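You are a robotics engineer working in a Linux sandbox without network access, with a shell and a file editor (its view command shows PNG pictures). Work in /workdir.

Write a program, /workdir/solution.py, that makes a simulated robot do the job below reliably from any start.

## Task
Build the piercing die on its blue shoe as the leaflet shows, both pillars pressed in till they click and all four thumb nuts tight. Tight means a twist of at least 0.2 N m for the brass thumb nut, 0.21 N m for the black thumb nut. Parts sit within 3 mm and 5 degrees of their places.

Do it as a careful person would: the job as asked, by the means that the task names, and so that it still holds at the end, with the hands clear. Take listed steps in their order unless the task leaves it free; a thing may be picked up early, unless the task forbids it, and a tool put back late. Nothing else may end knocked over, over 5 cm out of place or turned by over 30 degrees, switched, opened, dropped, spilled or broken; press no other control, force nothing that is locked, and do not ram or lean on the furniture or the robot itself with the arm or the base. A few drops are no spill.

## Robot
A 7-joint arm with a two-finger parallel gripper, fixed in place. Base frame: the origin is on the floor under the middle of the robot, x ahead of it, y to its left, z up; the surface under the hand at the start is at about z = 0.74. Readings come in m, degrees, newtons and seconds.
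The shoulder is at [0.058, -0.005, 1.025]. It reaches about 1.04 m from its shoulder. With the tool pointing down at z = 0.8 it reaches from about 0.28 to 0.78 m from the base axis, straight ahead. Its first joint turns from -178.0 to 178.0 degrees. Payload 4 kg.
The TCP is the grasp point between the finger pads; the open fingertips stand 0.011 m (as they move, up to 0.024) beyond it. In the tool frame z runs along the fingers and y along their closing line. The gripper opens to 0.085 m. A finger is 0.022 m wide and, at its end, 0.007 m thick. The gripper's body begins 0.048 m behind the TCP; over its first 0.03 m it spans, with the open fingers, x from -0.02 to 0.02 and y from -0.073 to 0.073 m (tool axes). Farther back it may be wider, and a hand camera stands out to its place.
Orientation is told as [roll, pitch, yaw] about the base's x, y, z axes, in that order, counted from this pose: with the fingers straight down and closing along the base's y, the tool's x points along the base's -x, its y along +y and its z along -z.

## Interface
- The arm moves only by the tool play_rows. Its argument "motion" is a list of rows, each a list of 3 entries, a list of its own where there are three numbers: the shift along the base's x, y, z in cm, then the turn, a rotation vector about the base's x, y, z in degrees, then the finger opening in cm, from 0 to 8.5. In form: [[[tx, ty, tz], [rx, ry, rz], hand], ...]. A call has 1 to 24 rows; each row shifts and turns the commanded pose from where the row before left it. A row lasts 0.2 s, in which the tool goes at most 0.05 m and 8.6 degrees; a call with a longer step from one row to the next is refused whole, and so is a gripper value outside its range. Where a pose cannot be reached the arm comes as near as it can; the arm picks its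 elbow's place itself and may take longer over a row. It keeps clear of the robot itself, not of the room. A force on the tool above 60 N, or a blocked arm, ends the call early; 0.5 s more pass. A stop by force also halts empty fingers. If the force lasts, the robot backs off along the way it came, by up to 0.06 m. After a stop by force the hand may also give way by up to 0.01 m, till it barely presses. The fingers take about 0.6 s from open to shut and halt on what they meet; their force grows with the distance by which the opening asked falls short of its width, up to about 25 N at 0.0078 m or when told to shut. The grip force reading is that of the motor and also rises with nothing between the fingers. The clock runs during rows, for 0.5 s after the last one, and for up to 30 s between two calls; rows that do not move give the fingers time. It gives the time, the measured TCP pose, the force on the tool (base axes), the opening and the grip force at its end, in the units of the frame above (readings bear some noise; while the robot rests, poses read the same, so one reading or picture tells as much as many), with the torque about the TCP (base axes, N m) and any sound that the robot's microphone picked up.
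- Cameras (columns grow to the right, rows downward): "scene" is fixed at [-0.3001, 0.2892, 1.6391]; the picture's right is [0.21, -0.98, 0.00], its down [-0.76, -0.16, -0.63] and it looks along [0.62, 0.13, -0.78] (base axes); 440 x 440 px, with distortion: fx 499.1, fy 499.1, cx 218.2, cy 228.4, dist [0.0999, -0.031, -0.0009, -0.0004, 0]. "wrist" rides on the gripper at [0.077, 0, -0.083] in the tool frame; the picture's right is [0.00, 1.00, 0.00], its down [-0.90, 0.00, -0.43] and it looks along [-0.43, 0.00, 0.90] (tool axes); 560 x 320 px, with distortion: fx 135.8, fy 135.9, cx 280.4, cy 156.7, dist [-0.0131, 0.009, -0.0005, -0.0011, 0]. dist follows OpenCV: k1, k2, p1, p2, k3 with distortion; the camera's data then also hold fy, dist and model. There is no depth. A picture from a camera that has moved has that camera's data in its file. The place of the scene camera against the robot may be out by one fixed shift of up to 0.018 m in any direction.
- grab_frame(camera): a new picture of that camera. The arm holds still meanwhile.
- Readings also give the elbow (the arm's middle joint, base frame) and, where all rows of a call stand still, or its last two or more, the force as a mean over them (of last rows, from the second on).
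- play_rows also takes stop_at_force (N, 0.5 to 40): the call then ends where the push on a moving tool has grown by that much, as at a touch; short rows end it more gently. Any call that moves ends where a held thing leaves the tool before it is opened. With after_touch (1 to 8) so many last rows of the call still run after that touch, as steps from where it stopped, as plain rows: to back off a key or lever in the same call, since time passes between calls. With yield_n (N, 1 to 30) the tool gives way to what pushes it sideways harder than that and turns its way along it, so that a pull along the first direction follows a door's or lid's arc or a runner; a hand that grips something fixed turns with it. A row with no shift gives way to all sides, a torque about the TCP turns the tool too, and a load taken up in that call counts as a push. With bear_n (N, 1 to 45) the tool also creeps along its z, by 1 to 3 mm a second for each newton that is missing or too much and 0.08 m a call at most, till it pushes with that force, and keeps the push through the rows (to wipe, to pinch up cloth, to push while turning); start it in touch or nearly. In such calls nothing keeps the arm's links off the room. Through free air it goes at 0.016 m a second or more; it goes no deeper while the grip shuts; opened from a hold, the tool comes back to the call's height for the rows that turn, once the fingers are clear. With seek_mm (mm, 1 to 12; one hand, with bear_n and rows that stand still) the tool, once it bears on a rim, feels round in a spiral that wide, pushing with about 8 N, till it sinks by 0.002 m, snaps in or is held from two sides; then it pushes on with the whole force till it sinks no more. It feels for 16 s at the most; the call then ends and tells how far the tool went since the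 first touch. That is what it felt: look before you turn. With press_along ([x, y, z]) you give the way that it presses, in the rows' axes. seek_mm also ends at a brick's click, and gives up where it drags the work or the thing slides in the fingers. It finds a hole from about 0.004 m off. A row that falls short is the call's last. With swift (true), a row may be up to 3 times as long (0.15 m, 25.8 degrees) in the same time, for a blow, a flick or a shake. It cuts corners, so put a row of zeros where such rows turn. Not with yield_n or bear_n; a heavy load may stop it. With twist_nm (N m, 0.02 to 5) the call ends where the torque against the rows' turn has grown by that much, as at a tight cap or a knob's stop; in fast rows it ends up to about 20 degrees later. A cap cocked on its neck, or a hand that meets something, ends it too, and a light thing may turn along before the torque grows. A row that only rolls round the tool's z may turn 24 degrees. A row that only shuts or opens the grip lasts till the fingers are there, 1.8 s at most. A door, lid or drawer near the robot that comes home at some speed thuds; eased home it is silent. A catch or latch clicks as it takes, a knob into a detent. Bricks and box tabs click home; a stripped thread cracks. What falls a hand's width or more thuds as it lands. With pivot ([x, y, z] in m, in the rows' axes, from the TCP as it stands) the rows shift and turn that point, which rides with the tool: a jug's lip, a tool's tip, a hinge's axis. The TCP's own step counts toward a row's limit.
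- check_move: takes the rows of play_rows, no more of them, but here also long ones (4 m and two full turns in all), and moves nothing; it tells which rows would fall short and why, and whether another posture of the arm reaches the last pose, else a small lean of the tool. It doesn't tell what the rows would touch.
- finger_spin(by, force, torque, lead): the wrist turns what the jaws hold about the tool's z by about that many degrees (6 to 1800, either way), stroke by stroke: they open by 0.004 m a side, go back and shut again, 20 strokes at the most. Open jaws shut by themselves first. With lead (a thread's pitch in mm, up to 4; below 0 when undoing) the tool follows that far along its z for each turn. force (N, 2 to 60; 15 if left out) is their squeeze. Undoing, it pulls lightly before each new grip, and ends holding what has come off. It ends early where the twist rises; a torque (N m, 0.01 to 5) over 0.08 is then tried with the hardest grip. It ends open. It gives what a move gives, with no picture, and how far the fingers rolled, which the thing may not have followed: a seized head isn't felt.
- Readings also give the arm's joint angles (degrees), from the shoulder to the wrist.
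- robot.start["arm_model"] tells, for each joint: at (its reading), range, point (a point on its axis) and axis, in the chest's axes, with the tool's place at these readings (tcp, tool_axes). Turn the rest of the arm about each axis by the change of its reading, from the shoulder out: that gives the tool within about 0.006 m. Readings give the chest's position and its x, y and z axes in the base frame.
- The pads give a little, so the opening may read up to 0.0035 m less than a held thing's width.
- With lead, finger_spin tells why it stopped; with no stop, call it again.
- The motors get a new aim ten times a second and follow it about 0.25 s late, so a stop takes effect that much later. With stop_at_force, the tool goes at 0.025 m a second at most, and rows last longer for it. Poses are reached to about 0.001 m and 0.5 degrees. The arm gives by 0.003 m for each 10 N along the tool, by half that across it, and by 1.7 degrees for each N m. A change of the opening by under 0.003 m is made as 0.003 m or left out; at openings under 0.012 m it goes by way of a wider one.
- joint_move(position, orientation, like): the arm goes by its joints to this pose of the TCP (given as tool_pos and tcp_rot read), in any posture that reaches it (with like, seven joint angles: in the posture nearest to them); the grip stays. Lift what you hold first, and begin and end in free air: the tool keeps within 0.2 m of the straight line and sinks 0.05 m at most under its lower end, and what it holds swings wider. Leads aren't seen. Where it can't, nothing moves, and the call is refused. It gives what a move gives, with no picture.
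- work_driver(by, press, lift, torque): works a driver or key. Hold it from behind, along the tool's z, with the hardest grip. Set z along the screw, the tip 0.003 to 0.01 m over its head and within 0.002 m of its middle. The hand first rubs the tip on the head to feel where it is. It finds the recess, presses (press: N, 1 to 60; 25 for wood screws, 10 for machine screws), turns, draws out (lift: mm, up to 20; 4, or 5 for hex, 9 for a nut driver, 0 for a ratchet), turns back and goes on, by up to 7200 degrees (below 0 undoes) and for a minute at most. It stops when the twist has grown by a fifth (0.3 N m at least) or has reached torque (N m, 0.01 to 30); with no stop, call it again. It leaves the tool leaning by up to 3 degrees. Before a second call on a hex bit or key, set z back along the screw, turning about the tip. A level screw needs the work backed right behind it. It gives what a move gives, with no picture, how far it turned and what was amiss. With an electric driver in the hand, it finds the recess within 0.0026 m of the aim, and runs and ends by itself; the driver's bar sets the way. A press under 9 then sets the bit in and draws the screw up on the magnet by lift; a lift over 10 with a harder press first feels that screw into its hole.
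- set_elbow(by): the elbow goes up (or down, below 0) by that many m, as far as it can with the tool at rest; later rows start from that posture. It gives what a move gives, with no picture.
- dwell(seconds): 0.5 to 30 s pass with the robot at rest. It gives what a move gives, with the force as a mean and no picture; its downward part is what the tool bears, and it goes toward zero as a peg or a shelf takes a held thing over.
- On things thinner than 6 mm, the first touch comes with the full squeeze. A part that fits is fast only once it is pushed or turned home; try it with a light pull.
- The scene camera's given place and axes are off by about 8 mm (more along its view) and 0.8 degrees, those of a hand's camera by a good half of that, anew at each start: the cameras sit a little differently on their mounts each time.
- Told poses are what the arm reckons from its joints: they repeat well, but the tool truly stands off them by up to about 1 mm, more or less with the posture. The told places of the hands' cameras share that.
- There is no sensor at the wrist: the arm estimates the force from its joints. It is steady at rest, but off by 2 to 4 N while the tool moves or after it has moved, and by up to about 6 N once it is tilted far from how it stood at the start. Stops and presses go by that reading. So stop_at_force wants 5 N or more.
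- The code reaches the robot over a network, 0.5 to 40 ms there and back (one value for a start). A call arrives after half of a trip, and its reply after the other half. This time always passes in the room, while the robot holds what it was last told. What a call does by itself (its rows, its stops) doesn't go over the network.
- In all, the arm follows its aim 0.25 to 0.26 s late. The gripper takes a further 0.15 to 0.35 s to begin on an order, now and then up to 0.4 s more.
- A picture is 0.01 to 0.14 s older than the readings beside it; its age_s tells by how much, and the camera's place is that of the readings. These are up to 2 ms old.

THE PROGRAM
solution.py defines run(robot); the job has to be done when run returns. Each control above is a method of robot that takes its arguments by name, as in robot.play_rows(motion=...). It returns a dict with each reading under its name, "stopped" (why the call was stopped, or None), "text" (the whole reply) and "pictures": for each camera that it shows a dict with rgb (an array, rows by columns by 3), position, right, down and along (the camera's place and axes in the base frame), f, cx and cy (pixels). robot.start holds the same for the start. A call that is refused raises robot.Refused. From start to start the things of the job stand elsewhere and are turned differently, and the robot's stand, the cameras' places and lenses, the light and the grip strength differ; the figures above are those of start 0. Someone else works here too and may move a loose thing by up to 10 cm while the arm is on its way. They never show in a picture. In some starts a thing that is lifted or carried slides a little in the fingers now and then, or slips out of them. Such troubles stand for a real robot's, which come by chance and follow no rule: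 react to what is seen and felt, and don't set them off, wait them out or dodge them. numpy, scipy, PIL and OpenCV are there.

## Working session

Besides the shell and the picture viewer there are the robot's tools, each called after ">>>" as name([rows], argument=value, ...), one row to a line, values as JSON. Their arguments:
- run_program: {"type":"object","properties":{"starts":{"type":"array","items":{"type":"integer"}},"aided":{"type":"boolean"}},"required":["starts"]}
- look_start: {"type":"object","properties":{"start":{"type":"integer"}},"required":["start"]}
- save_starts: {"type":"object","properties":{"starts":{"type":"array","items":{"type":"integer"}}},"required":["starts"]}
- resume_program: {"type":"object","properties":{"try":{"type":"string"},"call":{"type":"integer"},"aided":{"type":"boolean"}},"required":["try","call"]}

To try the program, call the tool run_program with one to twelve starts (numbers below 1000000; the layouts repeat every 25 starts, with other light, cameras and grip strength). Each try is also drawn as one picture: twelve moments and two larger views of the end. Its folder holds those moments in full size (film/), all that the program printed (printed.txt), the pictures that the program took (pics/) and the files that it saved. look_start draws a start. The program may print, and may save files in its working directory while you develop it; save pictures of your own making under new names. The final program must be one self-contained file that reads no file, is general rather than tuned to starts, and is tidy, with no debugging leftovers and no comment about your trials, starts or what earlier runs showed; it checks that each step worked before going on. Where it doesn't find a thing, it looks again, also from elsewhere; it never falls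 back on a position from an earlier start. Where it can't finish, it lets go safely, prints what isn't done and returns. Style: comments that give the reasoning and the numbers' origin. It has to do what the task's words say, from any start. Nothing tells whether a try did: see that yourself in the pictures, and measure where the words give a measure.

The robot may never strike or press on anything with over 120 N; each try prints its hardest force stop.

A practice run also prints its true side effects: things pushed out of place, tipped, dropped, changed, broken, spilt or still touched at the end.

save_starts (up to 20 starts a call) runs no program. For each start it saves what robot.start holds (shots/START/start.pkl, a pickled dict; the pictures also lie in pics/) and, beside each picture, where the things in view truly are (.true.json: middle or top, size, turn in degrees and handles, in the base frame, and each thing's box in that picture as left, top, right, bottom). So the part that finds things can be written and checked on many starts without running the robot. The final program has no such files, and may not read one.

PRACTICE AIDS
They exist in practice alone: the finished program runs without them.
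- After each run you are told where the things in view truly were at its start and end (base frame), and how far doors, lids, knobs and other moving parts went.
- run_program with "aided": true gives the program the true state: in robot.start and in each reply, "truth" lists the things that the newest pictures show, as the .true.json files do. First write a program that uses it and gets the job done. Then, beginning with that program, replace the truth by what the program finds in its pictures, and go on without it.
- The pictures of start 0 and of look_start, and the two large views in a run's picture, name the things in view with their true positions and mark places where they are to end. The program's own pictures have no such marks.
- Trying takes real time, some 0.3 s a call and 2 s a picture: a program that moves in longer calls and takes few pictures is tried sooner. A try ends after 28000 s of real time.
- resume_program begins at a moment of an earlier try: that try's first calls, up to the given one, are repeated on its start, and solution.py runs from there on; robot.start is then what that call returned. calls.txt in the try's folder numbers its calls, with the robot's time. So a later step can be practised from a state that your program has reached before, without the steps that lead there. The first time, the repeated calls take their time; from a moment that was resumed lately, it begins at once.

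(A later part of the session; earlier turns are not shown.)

```bash
cd /workdir; cat dev/src/e_fit.py dev/src/f_find.py
```

```text
# ---------------------------------------------------------------------------------------------
# Fitting shapes to the edges in pictures
# ---------------------------------------------------------------------------------------------

NO_SHIFT = np.zeros((1, 3))


class Edges:
    """The edges of a thing in one view, each paired with the nearest step in colour."""

    def __init__(self, view, thing, radius, others=()):
        self.view = view
        eye = view.camera.p
        points, tangents, visible = thing.shape.outline(thing.pose.inv()(eye)[None])
        points, tangents = points[0, visible[0]], tangents[visible[0]]
        world = thing.pose(points)
        pixels = view.project(world)
        along = view.project(thing.pose(points + 0.1 * MM * tangents)) - pixels
        # An edge that points at the camera has no direction in the picture.
        keep = view.sees(pixels) & (np.linalg.norm(along, axis=1) * view.pixel_size(thing.middle) > 0.03 * MM)
        for other in others:
            if other is not thing and keep.any():
                keep &= ~other.hides(eye, world + unit(eye - world) * MM)
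        self.expected = int(keep.sum())
        points, pixels, normals = points[keep], pixels[keep], unit(along[keep])[:, ::-1] * [1, -1]
        offsets, found = self.steps(view, pixels, normals, radius)
        self.points, self.normals = points[found], normals[found]
        self.pixels = (pixels + offsets[:, None] * normals)[found]

    @staticmethod
    def steps(view, pixels, normals, radius):
        """How far along each normal the colour changes fastest, and whether that is a clear step."""
        if not len(pixels):
            return np.zeros(0), np.zeros(0, bool)
        s = np.arange(-radius - 1, radius + 1.01, 0.25)
        profile = view.sample(pixels[:, None] + s[:, None] * normals[:, None], how=cv2.INTER_CUBIC)
        slope = cv2.GaussianBlur(np.linalg.norm(profile[:, 4:] - profile[:, :-4], axis=2), (5, 1), 1.2)
        s = s[3:-3]
        before, here, after = slope[:, :-2], slope[:, 1:-1], slope[:, 2:]
        peaks = np.where((here >= before) & (here > after), here * np.exp(-0.5 * (s / radius) ** 2), 0)
        best = np.arange(len(pixels)), peaks.argmax(1)
        a, b, c = before[best], here[best], after[best]
        offsets = s[best[1]] + 0.25 * np.clip((a - c) / (2 * (a - 2 * b + c) - 1e-9), -1, 1)
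        # The grain of the wood changes a pixel by up to about 6 % from its neighbour.
        return offsets, (peaks[best] > 0) & (b > 3 + 0.08 * profile.mean((1, 2)))

    def misses(self, pose):
        """In pixels, across the edges."""
        return np.sum((self.view.project(pose(self.points)) - self.pixels) * self.normals, 1)


def evidence(view, thing, shifts, others):
    """For each shift of the thing, sums and counts over its edge points in sight: how well they lie
    on steps in colour that run their way, and how much of its colour is just inside and just
    outside of its outline."""
    eye, own = view.camera.p, thing.pose.inv()(view.camera.p)
    points, tangents, visible = thing.shape.outline(own[None])
    points, tangents = points[0, visible[0]], tangents[visible[0]]
    keep = np.ones(len(points), bool)
    for other in others:
        keep &= ~other.hides(eye, thing.pose(points + unit(own - points) * 2 * MM))
    points, tangents = points[keep], tangents[keep]
    tx, ty = unit(view.project(thing.pose(points + 0.1 * MM * tangents)) - view.project(thing.pose(points))).T
    pixels = view.project(thing.pose(points) + shifts[:, None])
    xx, xy, yy = np.moveaxis(view.sample(pixels, view.slopes), -1, 0)
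    across = np.sqrt(np.maximum((ty * ty - tx * tx) * (xx - yy) - 4 * tx * ty * xy, 0))
    seen = view.sees(pixels)
    sums = [(np.sum(seen * across / (across + 0.1), 1), seen.sum(1))]
    if thing.shape.colour not in view.layers:
        return np.array(sums + [np.zeros_like(sums[0])] * 2)
    aside = unit(np.cross(tangents, own - points)) * 1.5 * view.pixel_size(thing.middle)
    beside = np.stack([points + aside, points - aside])
    covered = thing.shape.blocks(own, own + 3 * (beside - own), 0.0)
    on_outline = covered[0] != covered[1]
    for side in (covered & on_outline, ~covered & on_outline):
        values = view.sample(view.project(thing.pose(beside[side]) + shifts[:, None]), view.layers[thing.shape.colour])
        weights = seen[:, np.nonzero(side)[1]]
        sums.append((np.sum(values * weights, 1), weights.sum(1)))
    return np.array(sums)


def search(things, views, shifts, others=(), ground=None):
    """The best of the things (poses of one shape), each tried with all the shifts, and its score:
    about 0.6 for a thing that is there, under 0.3 for none. With a ground, they rest on it."""
    best = (things[0], -1.0)
    for thing in things if views else ():
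        moves = shifts if ground is None else ground.rest(thing, shifts)
        # What is hidden is worked out once, in the middle of the shifts.
        central = moves[np.linalg.norm(shifts, axis=1).argmin()]
        thing = Thing(thing.shape, thing.pose.shifted(central))
        sums, counts = np.sum([evidence(view, thing, moves - central, others) for view in views], 0).swapaxes(0, 1)
        edge, within, without = sums / (counts + 0.1 * counts.max(1, keepdims=True) + 3)
        scores = 0.7 * edge + 0.3 * (within - without) if counts[1].any() else edge
        if scores.max() > best[1]:
            best = (Thing(thing.shape, thing.pose.shifted(moves[scores.argmax()] - central)), scores.max())
    return best


def lattice(reach, step, heights=(0.0,)):
    """Level shifts within reach."""
    steps = np.arange(-round(reach / step), round(reach / step) + 1) * step
    shifts = box_corners(steps, steps, heights)
    return shifts[np.hypot(shifts[:, 0], shifts[:, 1]) < reach + step / 2]


def solve(misses, slack, start, radius):
    """Robust least squares for a step whose parts are expected to be within slack (0: fixed)."""
    free = slack > 0

    def spread(x):
        step = np.zeros(len(slack))
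        step[free] = x * slack[free]
        return step

    def residuals(x):
        scaled = misses(spread(x)) / (radius / 5)
        return np.r_[np.sign(scaled) * np.sqrt(np.log1p(scaled ** 2)), x]

    return spread(least_squares(residuals, start[free] / slack[free], max_nfev=12).x)


def slack_of(shift_mm, turn_degrees):
    return np.r_[np.broadcast_to(shift_mm, 3) * MM, np.radians(np.broadcast_to(turn_degrees, 3))]


def refine(thing, views, slack, others=(), radii=(3, 2, 1.5), axes=None):
    """Fits the thing's pose to the views; it may move by about slack in the given axes (its own by
    default). Returns the pose and the share of its edges that lie within 0.7 px of a step."""
    axes = axes or Pose(thing.middle, thing.pose.R)
    carried = axes.inv() @ thing.pose
    step, pose = np.zeros(6), thing.pose
    for radius in radii:
        edges = [Edges(view, Thing(thing.shape, pose), radius, [o for o in others if o is not thing])
                 for view in views]
        step = solve(lambda x: np.concatenate([e.misses(axes.nudged(x) @ carried) for e in edges]),
                     slack, step, radius)
        pose = axes.nudged(step) @ carried
    close = sum(np.sum(np.abs(e.misses(pose)) < 0.7) for e in edges)
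    return pose, close / max(sum(e.expected for e in edges), 8)


def calibrate(shoe, views):
    """Fits the shoe's place (its height is known) and the hand camera's mount together, and
    returns the mount. The mount turns with the hand and the shoe does not, so views from
    several sides tell the two apart."""
    def misses(x):
        shoe.pose = start.nudged(x[:6])
        for view in views:
            view.remount(x[6:])
        return np.concatenate([e.misses(shoe.pose) for e in edges])

    slack = np.r_[slack_of((20, 20, 0), (0, 0, 10)), slack_of(5, 1), 1, 1, 1]
    start, step = shoe.pose, np.r_[np.zeros(6), views[0].mount]
    # Until the mount is known, the shoe seems to be somewhere else in each view.
    seeming = [search([shoe], [view], lattice(0.024, 0.002, np.arange(-4, 5) * 0.003))[0] for view in views]
    edges = [Edges(view, Thing(SHOE, refine(guess, [view], slack_of(4, 1))[0]), 1.5)
             for view, guess in zip(views, seeming)]
    for radius in (30, 8, 3, 1.5, 1.5):
        step = solve(misses, slack, step, radius)
        misses(step)
        if radius <= 3:
            edges = [Edges(view, shoe, 1.5) for view in views]
    return step[6:]
# ---------------------------------------------------------------------------------------------
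# Finding things
# ---------------------------------------------------------------------------------------------

TABLE_TOP = 0.74  # about; the touch on the shoe tells it exactly
SHOE_RISE = 0.034  # of the shoe's top over the table: a 12 mm board and the 22 mm shoe


def spot_shoe(view, grid, count=1):
    """The best places for a blue slab of the shoe's size on something that is not blue, with
    scores up to 1.3. Which way round it lies is left open."""
    def paint(x, y):
        slab, near, far = (inside(x, y, 0.25, 0.11, margin) for margin in (0, 0.008, 0.03))
        return (mean_over(inside(x, y, 0.24, 0.08)) + 0.3 * mean_over(slab)
                - 0.3 * mean_over(near & ~slab) - 1.5 * mean_over(far & ~near))
    blue, seen = grid.warp(view, ramp(blueness(view.rgb), -0.04, 0.04), TABLE_TOP + SHOE_RISE)
    return best_matches(grid, TABLE_TOP + SHOE_RISE, blue * seen, paint, 0.18, np.arange(0, 180, 4), count)


def fit_shoe(view, rough):
    """The shoe in a view from above, or None. The yellow stripe tells its front from its back."""
    tries = [Thing(SHOE, rough @ level((0, 0, 0), yaw + flip)) for yaw in np.arange(-6, 7, 1.5) for flip in (0, 180)]
    shoe, _ = search(tries, [view], lattice(0.024, 0.002, (-0.006, 0, 0.006)))
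    shoe.pose, share = refine(shoe, [view], slack_of((5, 5, 5), (0, 0, 3)))
    front, back = (np.median(blueness(view.sample(view.project(shoe.pose(box_corners(
        np.linspace(-0.1, 0.1, 21), [y], [0])))))) for y in (-0.0483, 0.0483))
    return shoe if share > 0.6 and front < -0.1 and back > 0 else None


def tint_of_wood(shoe, views):
    """The tint of the board, from a band round the shoe."""
    grid = Grid(shoe.pose, (0.17, 0.09), 0.003)
    band = ~inside(*np.moveaxis(grid.local, -1, 0), 0.25, 0.11, 0.01)
    return np.median([grid.fuse(views, [view.tint[..., i] for view in views], shoe.pose.p[2] - 0.022)[band]
                      for i in range(3)], 1)


class Ground:
    """A map of the heights that things can rest on."""

    def __init__(self, frame, table_top, things):
        self.grid = Grid(frame, (0.7, 0.5), MM)
        self.heights = np.full(self.grid.local.shape[:2], table_top, np.float32)
        solids = [(thing.pose.p[2] + solid[6], thing, solid) for thing in things for solid in thing.shape.solids]
        for top, thing, solid in sorted(solids, key=lambda entry: entry[0]):
            cells = self.cells(thing.pose(rim_of(solid, 0))).astype(np.int32)
            cv2.fillConvexPoly(self.heights, cv2.convexHull(cells), float(top))

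    def cells(self, points):
        local = (points - self.grid.frame.p) @ self.grid.frame.R[:, :2]
        return np.clip(np.round((local + self.grid.half) / MM), 0, np.array(self.heights.shape[::-1]) - 1).astype(int)

    def under(self, points):
        cells = self.cells(points)
        return self.heights[cells[..., 1], cells[..., 0]]

    def bears(self, thing):
        """Whether an upright thing is well supported: a round one has no step near it, and a plate
        has the ground close under the middle half of its length."""
        shape = thing.shape
        foot = rim_of(shape.solids[0], 0) * (1.25 if shape.round else 0.5)
        return np.abs(self.under(thing.pose(foot)) - thing.pose.p[2]).max() < 2 * MM

    def rest(self, thing, shifts):
        """The shifts with the rise or fall that puts the thing on the ground."""
        points = thing.pose(thing.shape.corners) + shifts[:, None]
        return shifts + (self.under(points) - points[..., 2]).max(1)[:, None] * UP


def best_views(views, point, count):
    """The nearest views that show the point."""
    showing = [view for view in views if view.sees(view.project(point))]
    return sorted(showing, key=lambda view: np.linalg.norm(view.camera.p - point))[:count]


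def find_board(shoe, views):
    """The board's rim is a step from its own tint to that of the table. The shoe lies square on it."""
    def paint(x, y):
        inner, board, outer = (inside(x, y, *BOARD.size[:2], margin) for margin in (-0.02, 0, 0.015))
        return mean_over(board & ~inner) - mean_over(outer & ~board)
    z, grid = shoe.pose.p[2] - 0.022, Grid(shoe.pose, (0.55, 0.33), 0.003)
    wood = grid.fuse(views, [view.layers["board"] * (1 - view.layers["red"]) for view in views], z)
    rough, _ = best_matches(grid, z, wood, paint, 0.42, [0])[0]
    board, _ = search([Thing(BOARD, rough)], views, lattice(0.012, 0.002), [shoe])
    return Thing(BOARD, refine(board, views, slack_of((3, 3, 0), (0, 0, 1)), [shoe])[0])


def find_leaflet(shoe, views):
    """The leaflet's foot is a long straight step from bare table to pale paper behind the shoe.
    If none shows, the hand keeps off all of the space behind the shoe."""
    def paint(x, y):
        return mean_over(inside(x, y - 0.007, 0.43, 0.014)) - mean_over(inside(x, y + 0.007, 0.43, 0.014))
    z, grid = shoe.pose.p[2] - SHOE_RISE, Grid(shoe.pose @ level((0, 0.21, 0)), (0.36, 0.11), 0.003)
    paper = grid.fuse(views, [view.layers["grey"] + view.layers["blue"] for view in views], z)
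    foot, score = best_matches(grid, z, paper, paint, 0.23, np.arange(-20, 21))[0]
    if score < 0.4:
        foot = (shoe.pose @ level((0, 0.15, 0))).at_height(z)
    return Thing(LEAFLET, foot @ Pose(R=turn([1, 0, 0], -30)))


def alike_in_colour(a, b):
    return a.colour == b.colour or {a.colour, b.colour} == {"grey", "black"}


def patches(shape, views, grid, z, known=()):
    """A map of the shape's colour. Known things of that colour, and the leaflet, are blanked out."""
    alike = [thing for thing in known if alike_in_colour(thing.shape, shape) or thing.shape is LEAFLET]
    layer = grid.fuse(views, [view.layers[shape.colour] * view.clear_of(alike) for view in views], z)
    # Off the board, cloths and the floor make patches far wider than the shape.
    wide = cv2.getStructuringElement(cv2.MORPH_ELLIPSE, (2 * int((shape.size[1] / 2 + 0.015) / grid.cell) + 1,) * 2)
    off_board = ~inside(*np.moveaxis(grid.local, -1, 0), *BOARD.size[:2], 0.01)
    return layer - cv2.morphologyEx(layer, cv2.MORPH_OPEN, wide) * off_board


def stray_edges(world, views):
    """A map of the edges on the ground that no known thing accounts for. These give away steel,
    which only mirrors the wood, and dark parts on the blue ones."""
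    known = [world.board] + world.standing() + world.phantoms
    return world.grid.fuse(views, [view.strays(known) for view in views], world.ground.under(world.grid.points(0)) + 4 * MM)


def spot(shape, layer, grid, z, count, lying=False):
    """Places where a patch of the shape's size stands out from its surroundings on the map."""
    _, _, hx, hy, radius, _, _ = shape.solids[0]
    length, width = (shape.size[2], 2 * radius) if lying else (2 * (hx + radius), 2 * (hy + radius))
    disc = shape.round and not lying

    def paint(x, y):
        body, near, far = (np.hypot(x, y) < radius + margin if disc else inside(x, y, length, width, margin)
                           for margin in (0, 0.003, 0.011))
        return mean_over(body) - 0.7 * mean_over(far & ~near)
    matches = best_matches(grid, z, layer, paint, np.hypot(length, width) / 2 + 0.015,
                           [0] if disc else np.arange(0, 180, 4), count)
    return [pose for pose, score in matches if score > 0.2]


def find_rack(board, shoe, views):
    """The rack is of darker wood than the board. The parts in it tell which way round it stands."""
    grid, z = Grid(board.pose, (0.42, 0.2), 0.002), board.pose.p[2] + RACK.size[2]
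    slab = Shape("slab", "rack", RACK.solids, spacing=6)
    for rough in spot(slab, patches(slab, views, grid, z), grid, z, 3):
        near = best_views(views, rough.p, 3)
        found, score = search([Thing(slab, rough @ level((0, 0, 0), yaw)) for yaw in np.arange(-4.5, 5, 1.5)],
                              near, lattice(0.014, 0.002), [shoe])
        if score > 0.25:
            pose, _ = refine(found, near, slack_of((3, 3, 0), (0, 0, 2)), [shoe])
            return max((Thing(RACK, pose @ level((0, 0, 0), yaw)) for yaw in (0, 180)),
                       key=lambda rack: sum(score for _, score in in_the_rack(rack, views)))
    raise Trouble("the rack is not to be seen")


def placed(part, centre, R):
    """The part turned by R, with the middle of its body at centre."""
    return Thing(part, Pose(centre - R @ part.centre, R))


def leanings(tilts, step):
    """Rotations that lean the z axis by each of the tilts, in directions about step degrees apart."""
    return [turn(bearing(way), tilt) for tilt in tilts
            for way in np.linspace(0, 360, max(1, round(360 * np.sin(np.radians(tilt)) / step)), endpoint=False)]


def stances(part, rough, tipped):
    """The ways a part may lie at a rough place: flat on its foot or, if tipped, any other way too."""
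    if not part.round:
        # A plate can hang over the board's 12 mm edge by an end or by a side.
        leans = [(0, 0), (0, -9), (0, -5), (0, 5), (0, 9), (-18, 0), (18, 0)] if tipped else [(0, 0)]
        turns = [rough.R @ turn(UP, yaw) @ turn([0, 1, 0], pitch) @ turn([1, 0, 0], roll)
                 for yaw in np.arange(-4.5, 5, 1.5) for roll, pitch in leans]
    elif not tipped:
        turns = [np.eye(3)]
    elif not part.long:
        turns = leanings(np.arange(0, 91 if part.reversible else 181, 15), 18)
    else:
        # A long part lies along the patch, flat or with one end on a step. The turns move its ends by 3 mm.
        step = np.degrees(0.003 / part.radius)
        turns = [np.eye(3)] + [rough.R @ turn(UP, yaw + flip) @ turn([0, 1, 0], tilt) for yaw in np.arange(-3, 4) * step
                               for flip in (0, 180) for tilt in range(50, 91 if part.reversible else 131, 10)]
    return [placed(part, rough.p, R) for R in turns]


def overlap(a, b):
    """Whether two things would have to share more than the 2 mm by which a fit can be out."""
    if np.linalg.norm(a.middle - b.middle) > a.shape.radius + b.shape.radius:
        return False
    small, large = sorted((a, b), key=lambda thing: thing.shape.radius)
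    return large.distance(np.vstack([small.pose(small.shape.skin), small.middle])).min() < -2 * MM


def top_shows(thing, views):
    """The share of a rod's top face that shows its colour. The flanks of steel only mirror the wood."""
    part = thing.shape
    face = thing.pose(rim_of(part.solids[0] * [1, 1, 1, 1, 0.7 if part is BUTTON else 0.5, 1, 1], part.top))
    shares = [view.sample(view.project(face), view.layers[part.colour]).mean() for view in views]
    return np.mean(shares) if shares else 0.0


def in_the_rack(rack, views):
    """The parts that may stand in the rack's holes, with scores."""
    things = [Thing(part, rack.pose @ level(np.array(place) * MM)) for part, place in RACK_PLACES]
    return [(thing, top_shows(thing, best_views(views, thing.middle, 2))) for thing in things]


def on_the_ground(part, count, tipped, world, views):
    """Things that may be this part, with scores."""
    known, grid = world.standing() + world.phantoms + [Thing(STRIPE, world.shoe.pose)], world.grid
    z = world.board.pose.p[2] + (0.2 * part.width if tipped else 0.8 * part.top)
    layers = [patches(part, views, grid, z, known)] if part.stands else []
    if tipped and part.round and world.clutter is not None:
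        layers.append(np.maximum(stray_edges(world, views) - world.clutter, 0))
    searched = inside(*np.moveaxis(grid.local, -1, 0), *BOARD.size[:2], world.margin)
    for layer in layers:
        for rough in spot(part, layer * searched, grid, z, count + 2, tipped and part.long):
            near = best_views(views, rough.p, 2 if tipped else 3)
            shifts = lattice(0.016 if part.long else 0.008 if part.round else 0.012, MM if part.round and not tipped else 2 * MM)
            yield search(stances(part, rough, tipped), near, shifts, world.near(rough.p), world.ground)


def least_score(part):
    """What a close look at a part that is there gives at least. The steel shafts get nothing for colour."""
    return 0.4 if part.stands else 0.28


def find_parts(wanted, world, views):
    """Looks for the wanted parts (a list, with repeats). Those that clearly stand in their usual
    way join the world's loose things; other likely ones are returned, the likeliest first. Plates
    go first, so that their holes are not taken for nuts."""
    wanted, doubtful = list(wanted), []

    def sift(found, margin, accepted):
        for thing, score in sorted(found, key=lambda entry: -entry[1]):
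            if DEBUG > 1: print(margin, thing.shape.name, round(score, 2), (world.shoe.pose.inv()(thing.middle) * 1000).round(), round(thing.pose.tilt))
            taken = world.loose + world.built + world.phantoms + doubtful
            if score > least_score(thing.shape) + margin and thing.shape in wanted and not any(overlap(thing, other) for other in taken):
                accepted.append(thing)
                if accepted is world.loose:
                    wanted.remove(thing.shape)

    def all_of(kind, tipped):
        return [found for part in dict.fromkeys(wanted) if part.round == kind and (tipped or part.stands)
                for found in on_the_ground(part, wanted.count(part), tipped, world, views)]

    sift(in_the_rack(world.rack, views), 0.12, world.loose)
    for kind in (False, True):
        sift([found for found in all_of(kind, False) if world.ground.bears(found[0])], 0.07 if kind else 0.02, world.loose)
        sift(all_of(kind, True), -0.07, doubtful)
    return doubtful


def identify(parts, rough, world, views):
    """Which of the parts lies at about the rough thing's place, and how, from close views, with
    its score. A small tilt on level ground is an error of the fit, and is taken out."""
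    def merit(entry):
        return entry[1] - 0.1 * any(overlap(entry[0], other) for other in around)
    around, fits = world.near(rough.middle, but=rough), []
    place = level(rough.pose(rough.shape.centre), heading(rough.pose.axis) if rough.shape.round else rough.pose.yaw)
    for part in parts:
        shifts = lattice(0.012 if part.size.max() > 0.03 else 0.006, 2 * MM)
        found = [search([guess], views, shifts, around, world.ground) for guess in stances(part, place, True)]
        for thing, _ in sorted(found, key=merit)[-5:]:
            thing.pose, _ = refine(thing, views, slack_of(2, (8, 8, 0) if part.round else 4), around)
            fits.append(search([thing], views, NO_SHIFT, around))
    thing, score = max(fits, key=merit)
    if thing.shape.reversible and thing.pose.tilt > 90:
        thing.pose = frames_of(thing)[1]
    upright = placed(thing.shape, thing.pose(thing.shape.centre), swing(thing.pose.axis, UP) @ thing.pose.R)
    rise = world.ground.rest(upright, NO_SHIFT)[0]
    if thing.pose.tilt < (10 if thing.shape.round else 2) and abs(rise[2]) < 2 * MM:
        upright.pose = upright.pose.shifted(rise)
        thing.pose, _ = refine(upright, views, slack_of((2, 2, 0), (0, 0, 0 if thing.shape.round else 2)), around)
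    return thing, score


def seen_again(thing, world, view):
    """The thing's pose in a new view, or None if it is no longer at about its place."""
    part, around = thing.shape, world.near(thing.middle, but=thing)
    if not part.stands and thing.pose.tilt < 1:
        there = top_shows(thing, [view]) > 0.3
        return refine(thing, [view], slack_of((0.7, 0.7, 0), 0), around, radii=(2, 1.5))[0] if there else None
    spins = [0] if part.round else np.arange(-3, 4, 1.5)
    tries = [Thing(part, thing.pose @ level((0, 0, 0), yaw)) for yaw in spins]
    found, score = search(tries, [view], lattice(0.008, MM), around)
    if DEBUG: print('again', part.name, round(score, 2), ((found.middle - thing.middle) * 1000).round(1))
    if score < 0.4:
        # A tipped thing may show little from here; the three views that it was found in then count.
        return thing.pose if thing.pose.tilt > 1 and score > least_score(part) - 0.1 else None
    return refine(found, [view], slack_of((2, 2, 0), (0, 0, 0 if part.round else 2)), around, (2, 1.5), level(found.middle))[0]
```

```bash
cd /workdir; cat dev/src/g_world.py dev/src/h_plan.py
```

```text
# ---------------------------------------------------------------------------------------------
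# The workplace, and the room that the hand needs in it
# ---------------------------------------------------------------------------------------------


def block_between(x, y, z):
    return np.array([np.mean(x), np.mean(y), np.ptp(x) / 2, np.ptp(y) / 2, 0.0, *z])


@functools.lru_cache(maxsize=None)
def hand_skin(width_mm):
    """Points on the hand (tool frame) at an opening, and the room to keep round each: little at
    the pads, whose place is known well, and more where the shape is only sketched."""
    pieces = [(block_between(x, side * np.array(y), z), spacing, room) for side in (1, -1)
              for (x, y, z), spacing, room in zip(finger_boxes(width_mm * MM), (4, 4, 5, 7, 7, 7, 10), (1, 1, 1.5, 2, 2, 2, 3))]
    pieces += [(rod(40, -135, -78), 12, 5), (rod(47, -360, -135), 20, 8),  # gripper's base, wrist
               (box(32, 60, -140, -78, x=-46), 10, 5),  # the box on the base's back
               (box(66, 36, -135, -74, x=70), 10, 5), (box(40, 94, -165, -125, x=60), 14, 6)]  # the cameras
    skins = [skin_points(solid, spacing * MM) for solid, spacing, _ in pieces]
    return np.vstack(skins), np.repeat([room * MM for _, _, room in pieces], [len(skin) for skin in skins])


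def gap(points, room, things, enough):
    """The least distance between the points and the things, less the room; at most enough."""
    least = enough
    for thing in things:
        near = np.sum((points - thing.middle) ** 2, 1) < (thing.shape.radius + enough + 0.008) ** 2
        if near.any():
            least = min(least, (thing.distance(points[near]) - room[near]).min())
    return least


def hand_at(tool, width, load=None):
    """Points on the hand and on its load (a thing in the tool's frame), and the room round each."""
    points, room = hand_skin(round(width / MM))
    if load is not None:
        points, room = np.vstack([points, load.pose(load.shape.skin)]), np.r_[room, 0 * load.shape.skin[:, 0]]
    return tool(points), room


def hand_gap(tool, width, things, enough, load=None):
    return gap(*hand_at(tool, width, load), things, enough)


def lowest(tool, width, load=None):
    return hand_at(tool, width, load)[0][:, 2].min()


class World:
    """What is known of the things on the table."""

    def __init__(self, shoe):
        self.shoe = shoe
        self.table = Thing(TABLE, shoe.pose.raised(-SHOE_RISE))
        self.board = self.rack = self.leaflet = self.ground = self.grid = None
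        self.clutter = None  # a map of the edges that were there from the start, but belong to no part
        self.built, self.loose = [], []
        self.maybe = []  # what may stand at a seat, till that is known
        self.phantoms = []  # things that seemed to be there until they were seen from close by
        self.margin = 0.07  # how far off the board parts are looked for

    def standing(self):
        return [thing for thing in (self.shoe, self.rack, self.leaflet) if thing] + self.built + self.loose

    def near(self, point, but=None):
        return [thing for thing in self.standing() if thing is not but and thing.distance(point) < 0.1]

    def obstacles(self, but=None):
        return [thing for thing in [self.table, self.board] + self.standing() + self.maybe if thing and thing is not but]

    @contextlib.contextmanager
    def minding(self, thing):
        """Keeps the hand off a thing that may be there."""
        self.maybe.append(thing)
        try:
            yield
        finally:
            self.maybe.remove(thing)

    def map_ground(self):
        self.grid = self.grid or Grid(self.board.pose, BOARD.high[:2] + 0.2, 0.002)
        self.ground = Ground(self.board.pose, self.table.pose.p[2], [self.board, self.shoe, self.rack] + self.built)

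    def route(self, start, end, widths, load=None):
        """The poses up, and those across and down again, for a hand with any of the widths. The way
        across is as low as leaves 15 mm round the hand and its load, but over the tallest loose
        part (55 mm), wherever that has been put."""
        things, step = self.obstacles(), 0.025 if load else 0.04
        floor = self.shoe.pose.p[2] + 0.043
        lows = [pose.p[2] + max(floor - lowest(pose, min(widths), load), 0) for pose in (start, end)]
        best = (-np.inf, None, None)
        for z in np.arange(min(lows), max(lows) + 0.22, 0.015):
            first = drawn_in(start.at_height(max(z, lows[0])))
            across = within_reach(first, sweep(first, drawn_in(end.at_height(max(z, lows[1]))), step), step)
            room = min(hand_gap(pose, width, things, 0.015, load) for width in widths
                       for a, b in zip([first] + across, across) for pose in line(a, b, 0.02))
            best = max(best, (room, first, across), key=lambda entry: entry[0])
            if room >= 0.015:
                break
        _, first, across = best
        up = within_reach(start, line(start, start.at_height(first.p[2]), step), step)
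        down = within_reach(across[-1], line(end.at_height(across[-1].p[2]), end, step), step)
        # A row of rest keeps the arm, which follows 0.25 s late, from cutting a corner.
        return up + up[-1:], across + across[-1:] * bool(down) + down

    def free_spots(self, but=None):
        """Places on the board with 5 cm of room all round, those in easy reach and near but first."""
        spots = self.board.pose(box_corners(np.arange(-0.36, 0.37, 0.02), np.arange(-0.14, 0.15, 0.02), [0]))
        room = np.min([thing.distance(spots + 0.01 * UP) for thing in self.standing() if thing is not but], 0)
        out = np.hypot(*(spots - SHOULDER)[:, :2].T)
        cost = 3 * np.maximum(np.abs(out - 0.48) - 0.07, 0) - 4 * np.minimum(room, 0.08)
        if but is not None:
            cost += 0.3 * np.linalg.norm(spots - but.middle, axis=1)
        chosen = []
        for i in np.argsort(cost):
            if room[i] > 0.035 and all(np.linalg.norm(spots[i] - other) > 0.07 for other in chosen):
                chosen.append(spots[i])
        return chosen[:4]
# ---------------------------------------------------------------------------------------------
# Choosing grasps and views. Each choice has a cost; 1 is about as bad as a lean of 30 degrees.
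# ---------------------------------------------------------------------------------------------

MOST_LEAN = 62.0  # beyond this the gripper's base meets the board before the fingers do
HOVER = 0.06  # this far over a grasp, the fingers clear the tallest loose part (55 mm)


class Seat:
    """A part's place on the shoe, and the height over it at which the part begins to go in."""

    def __init__(self, part, place, height, entry):
        self.part, self.entry = part, entry * MM
        self.local = level(np.r_[place, height] * MM)


@dataclasses.dataclass
class Stop:
    """A pose of the tool at which the fingers open or shut, and how wide they are when open."""
    cost: float
    tool: Pose = None
    opening: float = 0.0
    hold: Pose = None  # the tool in the part's frame


@functools.lru_cache(maxsize=None)
def holds_of(part):
    """The ways to take a part as (cost, tool pose in the part's frame), cheapest first. The fingers
    close along the part's y; turns about its z are tried later."""
    tip, holds = fingertip(part.width), []
    if part.round:
        # The middle of the pinch lies `down` from the top, `back` from the fingertips and `aside`
        # from the middle of the 22 mm wide pads.
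        half = part.depth / 2
        pinches = [(0.0, half, half)]
        if part is PILLAR:
            pinches.append((0.6, 0.058, 5 * MM))  # at its centre of gravity
        else:
            pinches += [(cost, half, back) for cost, back in ((0.6, 6 * MM), (1.0, 3.5 * MM)) if back < half - 0.4 * MM]
        for (cost, down, back), aside, lean in itertools.product(pinches, (0, 4, -4, 7, -7), range(-170, 181, 10)):
            holds.append((cost + abs(aside) / 7 + abs(lean) / 30, tool_pose(UP * (part.top - down), 0, lean)
                          @ Pose((-aside * MM, 0, back - tip))))
    else:
        for along, less, lean in itertools.product(range(-56, 57, 7), (0, 3 * MM), range(-30, 31, 10)):
            # A leaning pad dips its corner, so it grips that much higher.
            z = part.top - part.depth + less + 0.011 * abs(np.sin(np.radians(lean)))
            hold = tool_pose((along * MM, 0, z), 0, lean) @ Pose((0, 0, -tip))
            holds.append((2 * droop(part, hold) + 200 * less + abs(lean) / 10, hold))
    return sorted(holds, key=lambda entry: entry[0])


def pinch(part, hold):
    """How far from its middle a plate is held."""
    return hold((0, 0, fingertip(part.width)))[0]


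def droop(part, hold):
    """The twist that a plate's weight puts on the pads, as a share of what they safely bear:
    0.15 N m, which is the 0.55 kg die block taken 28 mm from its middle."""
    volume = np.prod(part.solids[0, 2:4]) * part.top
    return 0.0 if part.round else abs(pinch(part, hold)) * volume / (0.028 * 0.064 * 0.022 * 0.016)


def touch_points(part):
    """Places on a part's top with room for the shut fingertips: a plate has one towards each end,
    20 mm from its stud."""
    xs = [0] if part.round else (-0.07, 0.07) if part is HOLDER else (-0.03, 0.03)
    return np.array([[x, 0, part.high[2] if part.round else part.top] for x in xs])


def spins_of(part):
    return [level((0, 0, 0), yaw) for yaw in range(0, 360, 15 if part.round else 180)]


def best_stop(options, part, others, limit, rise, target=None):
    """The cheapest of the options (cost, tool pose, hold) that costs less than limit. The arm must
    reach it, and rise above it, and the fingers need room both open and shut. They open widely
    round a target, which they have to find, and only a little to let go."""
    ranked = []
    for cost, tool, hold in options:
        lean = angle_between(tool.axis, -UP)
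        if lean <= MOST_LEAN and cost + lean / 60 < limit:
            ranked.append((cost + lean / 60 + max(strain(tool), strain(tool.raised(rise))), tool, hold))
    best = Stop(limit)
    for cost, tool, hold in sorted(ranked, key=lambda entry: entry[0]):
        if cost >= best.cost:
            break
        if hand_gap(tool, part.width, others, MM) < 0:
            continue
        for more, extra in ((0.014, 0.0), (0.007, 0.8)) if target else ((0.008, 0.0), (0.005, 0.5)):
            opening = part.width + more
            if hand_gap(tool, opening, others + [target] * bool(target), MM) >= 0:
                # Room at the sides counts; heights are known better, so they are let off 3 mm.
                room = hand_gap(tool.raised(3 * MM), opening, others, 4 * MM)
                total = cost + extra + 2 * (1 - room / (4 * MM))
                if total < best.cost:
                    best = Stop(total, tool, opening, hold)
    return best if best.tool else None


def frames_of(thing):
    """The thing's pose with its y axis level, if it is round; both ways up, if its ends are alike."""
    part, pose = thing.shape, thing.pose
    if not part.round:
        return [pose]
    frames = [pose] + [pose @ Pose(UP * part.top, turn([0, 1, 0], 180))] * part.reversible
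    return [Pose(frame.p, turn(UP, heading(frame.axis)) @ turn([0, 1, 0], frame.tilt)) for frame in frames]


def plan_carry(thing, world, ends, rise, shunned=()):
    """The cheapest pair of stops to take the thing and to leave it, or None. ends(hold) gives the
    options for leaving it. Grasps close to the shunned ones, which have failed, cost more."""
    part, others = thing.shape, world.obstacles(but=thing)
    best, limit = None, 14.0
    for cost, hold in holds_of(part):
        if cost >= limit:
            break
        if droop(part, hold) > 1:
            continue
        picks = [(frame @ spin @ hold) for frame in frames_of(thing) for spin in spins_of(part)]
        options = [(sum(tool.angle_to(other) < 20 for other in shunned), tool, hold) for tool in picks]
        pick = best_stop(options, part, others, limit - cost, HOVER, thing)
        put = pick and best_stop(ends(hold), part, others, limit - cost - pick.cost, rise)
        if put:
            best, limit = (pick, put), cost + pick.cost + put.cost
    return best


def at_seat(seat, world):
    """The options for leaving a part at its seat. A nut is screwed on, so its axis must be the
    tool's. The other round parts slide home by themselves, so they can be let go early; a die
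    button has to be, as it ends flush with the block. A plate that is held near an end cocks."""
    part, pose = seat.part, world.shoe.pose @ seat.local
    if part in TIGHT:
        early = [seat.entry - 2 * MM]
    else:
        rises = (9.5, 11.5) if part is BUTTON else (0.5, 2, 4, 8, 16, 32) if part.round else (0,)
        early = [rise * MM for rise in rises if part is BUTTON or rise * MM < 0.6 * seat.entry]

    def ends(hold):
        if part in TIGHT and (angle_between(hold.axis, -UP) > 1 or abs(hold.p[0]) > MM):
            return []
        if not part.round and abs(pinch(part, hold)) > 0.025:
            return []
        stops = [(rise, pose.raised(rise) @ spin @ hold) for rise in early for spin in spins_of(part)]
        # A nut's first stroke should be long, so it starts with the wrist wound back.
        return [(np.sqrt(100 * (rise - early[0])) + (part in TIGHT) * (WRIST_RANGE - wrist_angle(tool)) / 100, tool, hold)
                for rise, tool in stops]
    return ends


def set_aside(thing, world):
    """The options for leaving a thing on a free spot of the board, to take it anew from there. It
    rights itself from a little over half the tilt at which it would topple. Failing that, it is
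    laid down across the arm's reach, where the hand can lean either way."""
    part, spots = thing.shape, world.free_spots(but=thing)
    safe = 0.55 * np.degrees(np.arctan2(part.solids[-1, 4], part.middle[2]))
    tilts = [(0.0, 0.0), (0.8, safe / 2), (1.6, safe)][:3 if part.round else 1] if part.stands else []
    tilts += [(6.0 * part.stands, 90)] * part.round

    def ends(hold):
        options = []
        for (cost, t), (rank, spot), yaw in itertools.product(tilts, enumerate(spots), range(0, 360, 30)):
            across = heading(spot - SHOULDER) + 90
            if t == 90 and yaw % 180:
                continue
            pose = Pose(spot, turn(UP, across + yaw) @ turn([0, 1, 0], np.copysign(t, hold.axis[0])))
            pose = pose.raised(spot[2] - pose(part.corners)[:, 2].min())
            if part.round or all(gap(pose(part.corners), 0 * part.corners[:, 0], [other], 0.02) >= 0.02
                                 for other in world.standing() if other is not thing):
                options.append((cost + 0.2 * rank, pose @ hold, hold))
        return options
    return ends


def plan_drag(thing, world):
    """Stops to slide a plate, taken by an end, to where the fingers have room at its middle."""
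    part, others = thing.shape, world.obstacles(but=thing)
    standing, rim = [other for other in world.standing() if other is not thing], thing.pose(part.corners)
    options = [(cost, thing.pose @ spin @ hold, hold) for cost, hold in holds_of(part) for spin in spins_of(part)]
    pick = best_stop(options, part, others, np.inf, HOVER, thing)
    if pick is None:
        return None
    slides = []
    for shift in (bearing(way) * far for way in range(0, 360, 20) for far in (0.015, 0.03)):
        gaps = [gap(rim + t * shift, 0 * rim[:, 0], standing, 0.025) for t in (0, 0.3, 0.6, 1)]
        if np.all(np.diff(gaps) > -0.3 * MM) and world.board.distance(thing.middle + shift - UP * part.middle[2]) < MM:
            slides.append((10 * np.linalg.norm(shift) + 200 * (0.025 - gaps[-1]), pick.tool.shifted(shift), pick.hold))
    put = best_stop(slides, part, others, np.inf, 0.04)
    return put and (pick, put)


def viewpoints(point, height, things, yaws, floor, aheads=(CAMERA_AT[0],)):
    """Tool poses, cheapest first, that put the point `height` in front of the camera and `ahead`
    to the camera's side of the tool's axis, with all of the hand above floor. The first yaw is the
    preferred one."""
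    ranked = []
    for (i, yaw), pitch, ahead in itertools.product(enumerate(yaws), (0, 15, -15, 30, -30), aheads):
        tool = tool_pose(point, yaw, pitch) @ Pose((-ahead, 0, -height - CAMERA_AT[2]))
        tool = tool.raised(max(floor - lowest(tool, FULL_OPEN), 0))
        ranked.append((strain(tool) + 0.1 * i + abs(pitch) / 30, tool))
    for cost, tool in sorted(ranked, key=lambda entry: entry[0]):
        if cost < np.inf and hand_gap(tool, FULL_OPEN, things, 0.02) > 0.015:
            yield tool


def about(yaw):
    return yaw + np.array([0, 15, -15, 30, -30, 60, -60])


def views_round(thing, world):
    """Three close poses that see the thing, unhidden, from directions as different as can be."""
    def merit(tool):
        """Up to 60 degrees apart is good; each cm of distance costs 3 degrees."""
        sight = tool(CAMERA_AT) - point
        return (min([60] + [angle_between(sight, other(CAMERA_AT) - point) for other in chosen])
                - 300 * np.linalg.norm(sight) - 10 * strain(tool) - 0.2 * angle_between(tool.axis, -UP))
    point, chosen = thing.middle, []
    hiding = [other for other in world.near(point, but=thing) if other.distance(point) > 4 * MM]
    tools = [tool for tool in viewpoints(point, 0.15, world.obstacles(), range(0, 360, 30),
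                                         world.board.pose.p[2] + 0.035, (0.02, 0.077, 0.13))
             if not any(other.hides(tool(CAMERA_AT), point[None], 3 * MM)[0] for other in hiding)]
    for _ in range(3 if tools else 0):
        chosen.append(max(tools, key=merit))
    return sorted(chosen, key=wrist_angle)
```

```bash
cd /workdir; cat dev/src/i_scout.py
```

```text
# ---------------------------------------------------------------------------------------------
# Looking round
# ---------------------------------------------------------------------------------------------

# Eight views from 0.26 m cover the board; x and y in the shoe's frame.
SURVEY = np.array([(110, 120), (330, 120), (330, -125), (110, -125),
                   (-110, -125), (-330, -125), (-330, 120), (-110, 120)]) * MM


class Scout:
    """Takes the hand round the workplace, and keeps the world up to date."""

    def __init__(self, robot):
        self.robot, self.arm = robot, Arm(robot)
        self.mount, self.wood, self.world = np.zeros(9), None, None
        self.load = None  # the part in the fingers, as a thing in the tool's frame

    def look(self):
        picture = self.robot.grab_frame(camera="wrist")["pictures"]["wrist"]
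        view = View(picture, self.arm.pose, self.arm.width, self.mount)
        return view if self.wood is None else view.colours(self.wood)

    def travel(self, tool, opening):
        """Empty fingers only go to the opening once they are up, clear of what they were at."""
        arm = self.arm
        opening = arm.opening if opening is None else opening
        change = opening != arm.opening
        up, onward = self.world.route(arm.aim, tool, [arm.width, opening] if change else [arm.width], self.load)
        if change:
            arm.follow(up)
            up, arm.opening = [], opening
            if opening == 0:
                arm.grip(0.0)
        arm.follow(up + onward)

    def go(self, tool, opening=None):
        """Travels to the pose. If the arm gets to a joint's end, it tries again from a fresh posture."""
        try:
            self.travel(tool, opening)
        except Trouble:
            if self.arm.stopped != OUT_OF_REACH:
                raise
            if DEBUG: print('   go again')
            self.rest()
            self.travel(tool, opening)

    def rest(self):
        """Takes the hand straight up, and to an easy pose in front of the shoe, over everything."""
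        arm, z = self.arm, TABLE_TOP + 0.31
        arm.play(within_reach(arm.aim, line(arm.aim, arm.aim.at_height(max(z, arm.aim.p[2])), 0.03), 0.03))
        way = heading(self.world.shoe.pose.p if self.world else arm.aim.p)
        arm.jump(tool_pose(0.4 * bearing(way) + z * UP, way + 180))

    def look_from(self, tools):
        """A view from the first of the poses, or from as near as the arm gets, as a list that is
        empty if there is no pose."""
        for tool in tools:
            try:
                self.go(tool, FULL_OPEN)
            except Trouble:
                if self.arm.stopped != OUT_OF_REACH:
                    raise
            return [self.look()]
        return []

    def find_shoe(self):
        """Looks down on the likeliest blue slabs in the scene camera's picture, then all round the
        base. From 0.34 m the fingers stay above everything on the table, the leaflet too."""
        scene = View(self.robot.grab_frame(camera="scene")["pictures"]["scene"])
        places = [rough.p for rough, _ in spot_shoe(scene, Grid(level((0.35, 0, 0)), (0.6, 0.85), 0.005), 3)]
        places += [0.55 * bearing(way) + UP * (TABLE_TOP + SHOE_RISE) for way in (0, 30, 60, 90, -30, -60, -90)]
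        for place in places:
            for tool in itertools.islice(viewpoints(place, 0.34, [], about(heading(place) + 180), TABLE_TOP + 0.28), 1):
                self.arm.jump(tool)
                view = self.look()
                for rough, _ in spot_shoe(view, Grid(level(place), (0.3, 0.3), 0.003), 2):
                    shoe = fit_shoe(view, rough)
                    if shoe:
                        return shoe
        raise Trouble("the shoe is not to be seen")

    def touch(self, top, yaws):
        """Touches down on the point with the shut fingertips, and returns the height that they find."""
        tools = [tool_pose(top + UP * fingertip(0), yaw) for yaw in yaws]
        others = [thing for thing in self.world.obstacles() if thing.distance(top) > 3 * MM]
        tool = min(tools, key=lambda tool: strain(tool) - 200 * hand_gap(tool.raised(3 * MM), 0, others, 5 * MM))
        self.go(tool.raised(0.025), 0.0)
        self.arm.feel(tool.p[2] - 0.025, step=3 * MM)
        return self.arm.pose.p[2] - fingertip(0)

    def sweep_board(self, again=0):
        """Views that cover the board. A further round looks from between the places of the last,
        with the hand turned. The fingers stay 3 cm over the pillars in the rack."""
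        shoe, views = self.world.shoe.pose, []
        for place in SURVEY * (1, 1.25, 0.6)[again]:
            views += self.look_from(viewpoints(shoe(np.r_[place, -0.022]), 0.26, self.world.obstacles(),
                                               about(shoe.yaw - 90 + (0, 70, -70)[again]), shoe.p[2] + 0.143))
        return views

    def learn_the_workplace(self):
        shoe = self.find_shoe()
        shoe.pose = shoe.pose.at_height(TABLE_TOP + SHOE_RISE)
        self.world = world = World(shoe)
        outward = heading(shoe.pose.p - SHOULDER) + 180
        close = [view for yaw in (-120, -40, 40, 120) for view in self.look_from(
            viewpoints(shoe.pose.p, 0.17, [], about(outward + yaw), shoe.pose.p[2] + 0.06))]
        # The front of the shoe's middle is bare, and the fingers pass between the studs.
        shoe.pose = shoe.pose.at_height(self.touch(shoe.pose((0, -0.02, 0)), shoe.pose.yaw + np.array([0, 180])))
        world.table.pose = shoe.pose.raised(-SHOE_RISE)
        self.wood = tint_of_wood(shoe, close)
        world.leaflet = find_leaflet(shoe, [view.colours(self.wood) for view in close])
        views = self.sweep_board()
        self.mount = calibrate(shoe, close + views)
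        self.wood = tint_of_wood(shoe, views)
        for view in close + views:
            view.colours(self.wood)
        world.leaflet, world.board = find_leaflet(shoe, close), find_board(shoe, views)
        world.rack = find_rack(world.board, shoe, views)
        world.map_ground()
        self.sort_out(views)
        world.clutter = cv2.dilate(stray_edges(world, views), np.ones((5, 5), np.uint8))

    def follow_shoe(self, views):
        """The shoe lies loose on the board, so a mishap may have shifted it, with all that is on it."""
        world, shoe = self.world, self.world.shoe
        tries = [Thing(SHOE, shoe.pose @ level((0, 0, 0), yaw)) for yaw in np.arange(-6, 7, 1.5)]
        found, score = search(tries, views, lattice(0.03, 0.002), world.built)
        pose, _ = refine(found, views, slack_of((2, 2, 0), (0, 0, 1)), world.built)
        if DEBUG: print('shoe', ((pose.p - shoe.pose.p) * 1000).round(1), round(wrap(pose.yaw - shoe.pose.yaw), 1), round(score, 2))
        if score > 0.35 and np.linalg.norm(pose(SHOE.corners) - shoe.pose(SHOE.corners), axis=1).max() > 2 * MM:
            shift = pose @ shoe.pose.inv()
            for thing in [shoe] + world.built:
                thing.pose = shift @ thing.pose
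            world.map_ground()

    def missing(self):
        known = [thing.shape for thing in self.world.built + self.world.loose]
        return [part for part, places, _, _ in STEPS for _ in places[known.count(part):]]

    def study(self, rough):
        """Looks closely, from three sides, at what may be a missing part. Notes and returns it."""
        world = self.world
        parts = [part for part in dict.fromkeys(self.missing())
                 if alike_in_colour(part, rough.shape) and part.round == rough.shape.round]
        if not parts or any(overlap(rough, other) for other in world.loose):
            return None
        views = [view for tool in views_round(rough, world) for view in self.look_from([tool])]
        thing, score = identify(parts, rough, world, views) if views else (None, 0.0)
        if DEBUG: print('study', rough.shape.name, '->', thing and (thing.shape.name, round(score, 2), (world.shoe.pose.inv()(thing.middle) * 1000).round(1), round(thing.pose.tilt, 1), round(heading(thing.pose.axis) - world.shoe.pose.yaw)))
        if score < least_score(rough.shape):
            world.phantoms.append(rough)
            return None
        world.loose.append(thing)
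        return thing

    def sort_out(self, views):
        """Drops the loose things that the views no longer show, and looks for the missing ones."""
        world = self.world
        for thing in list(world.loose):
            near = best_views(views, thing.middle, 2)
            in_rack = not thing.shape.stands and thing.pose.tilt < 1
            if (top_shows(thing, near) if in_rack else
                    search([thing], near, lattice(0.002, MM), world.near(thing.middle, but=thing))[1]) < 0.38:
                world.loose.remove(thing)
        for rough in find_parts(self.missing(), world, views):
            self.study(rough)

    def look_for(self, part):
        """Searches the board, then more widely and from elsewhere, till one such part is known."""
        self.world.phantoms = []
        for again in range(3):
            self.world.margin = 0.2 if again else 0.07
            self.sort_out(self.sweep_board(again))
            if any(thing.shape is part for thing in self.world.loose):
                return
        raise Lost(f"no {part.name} is to be seen")
```

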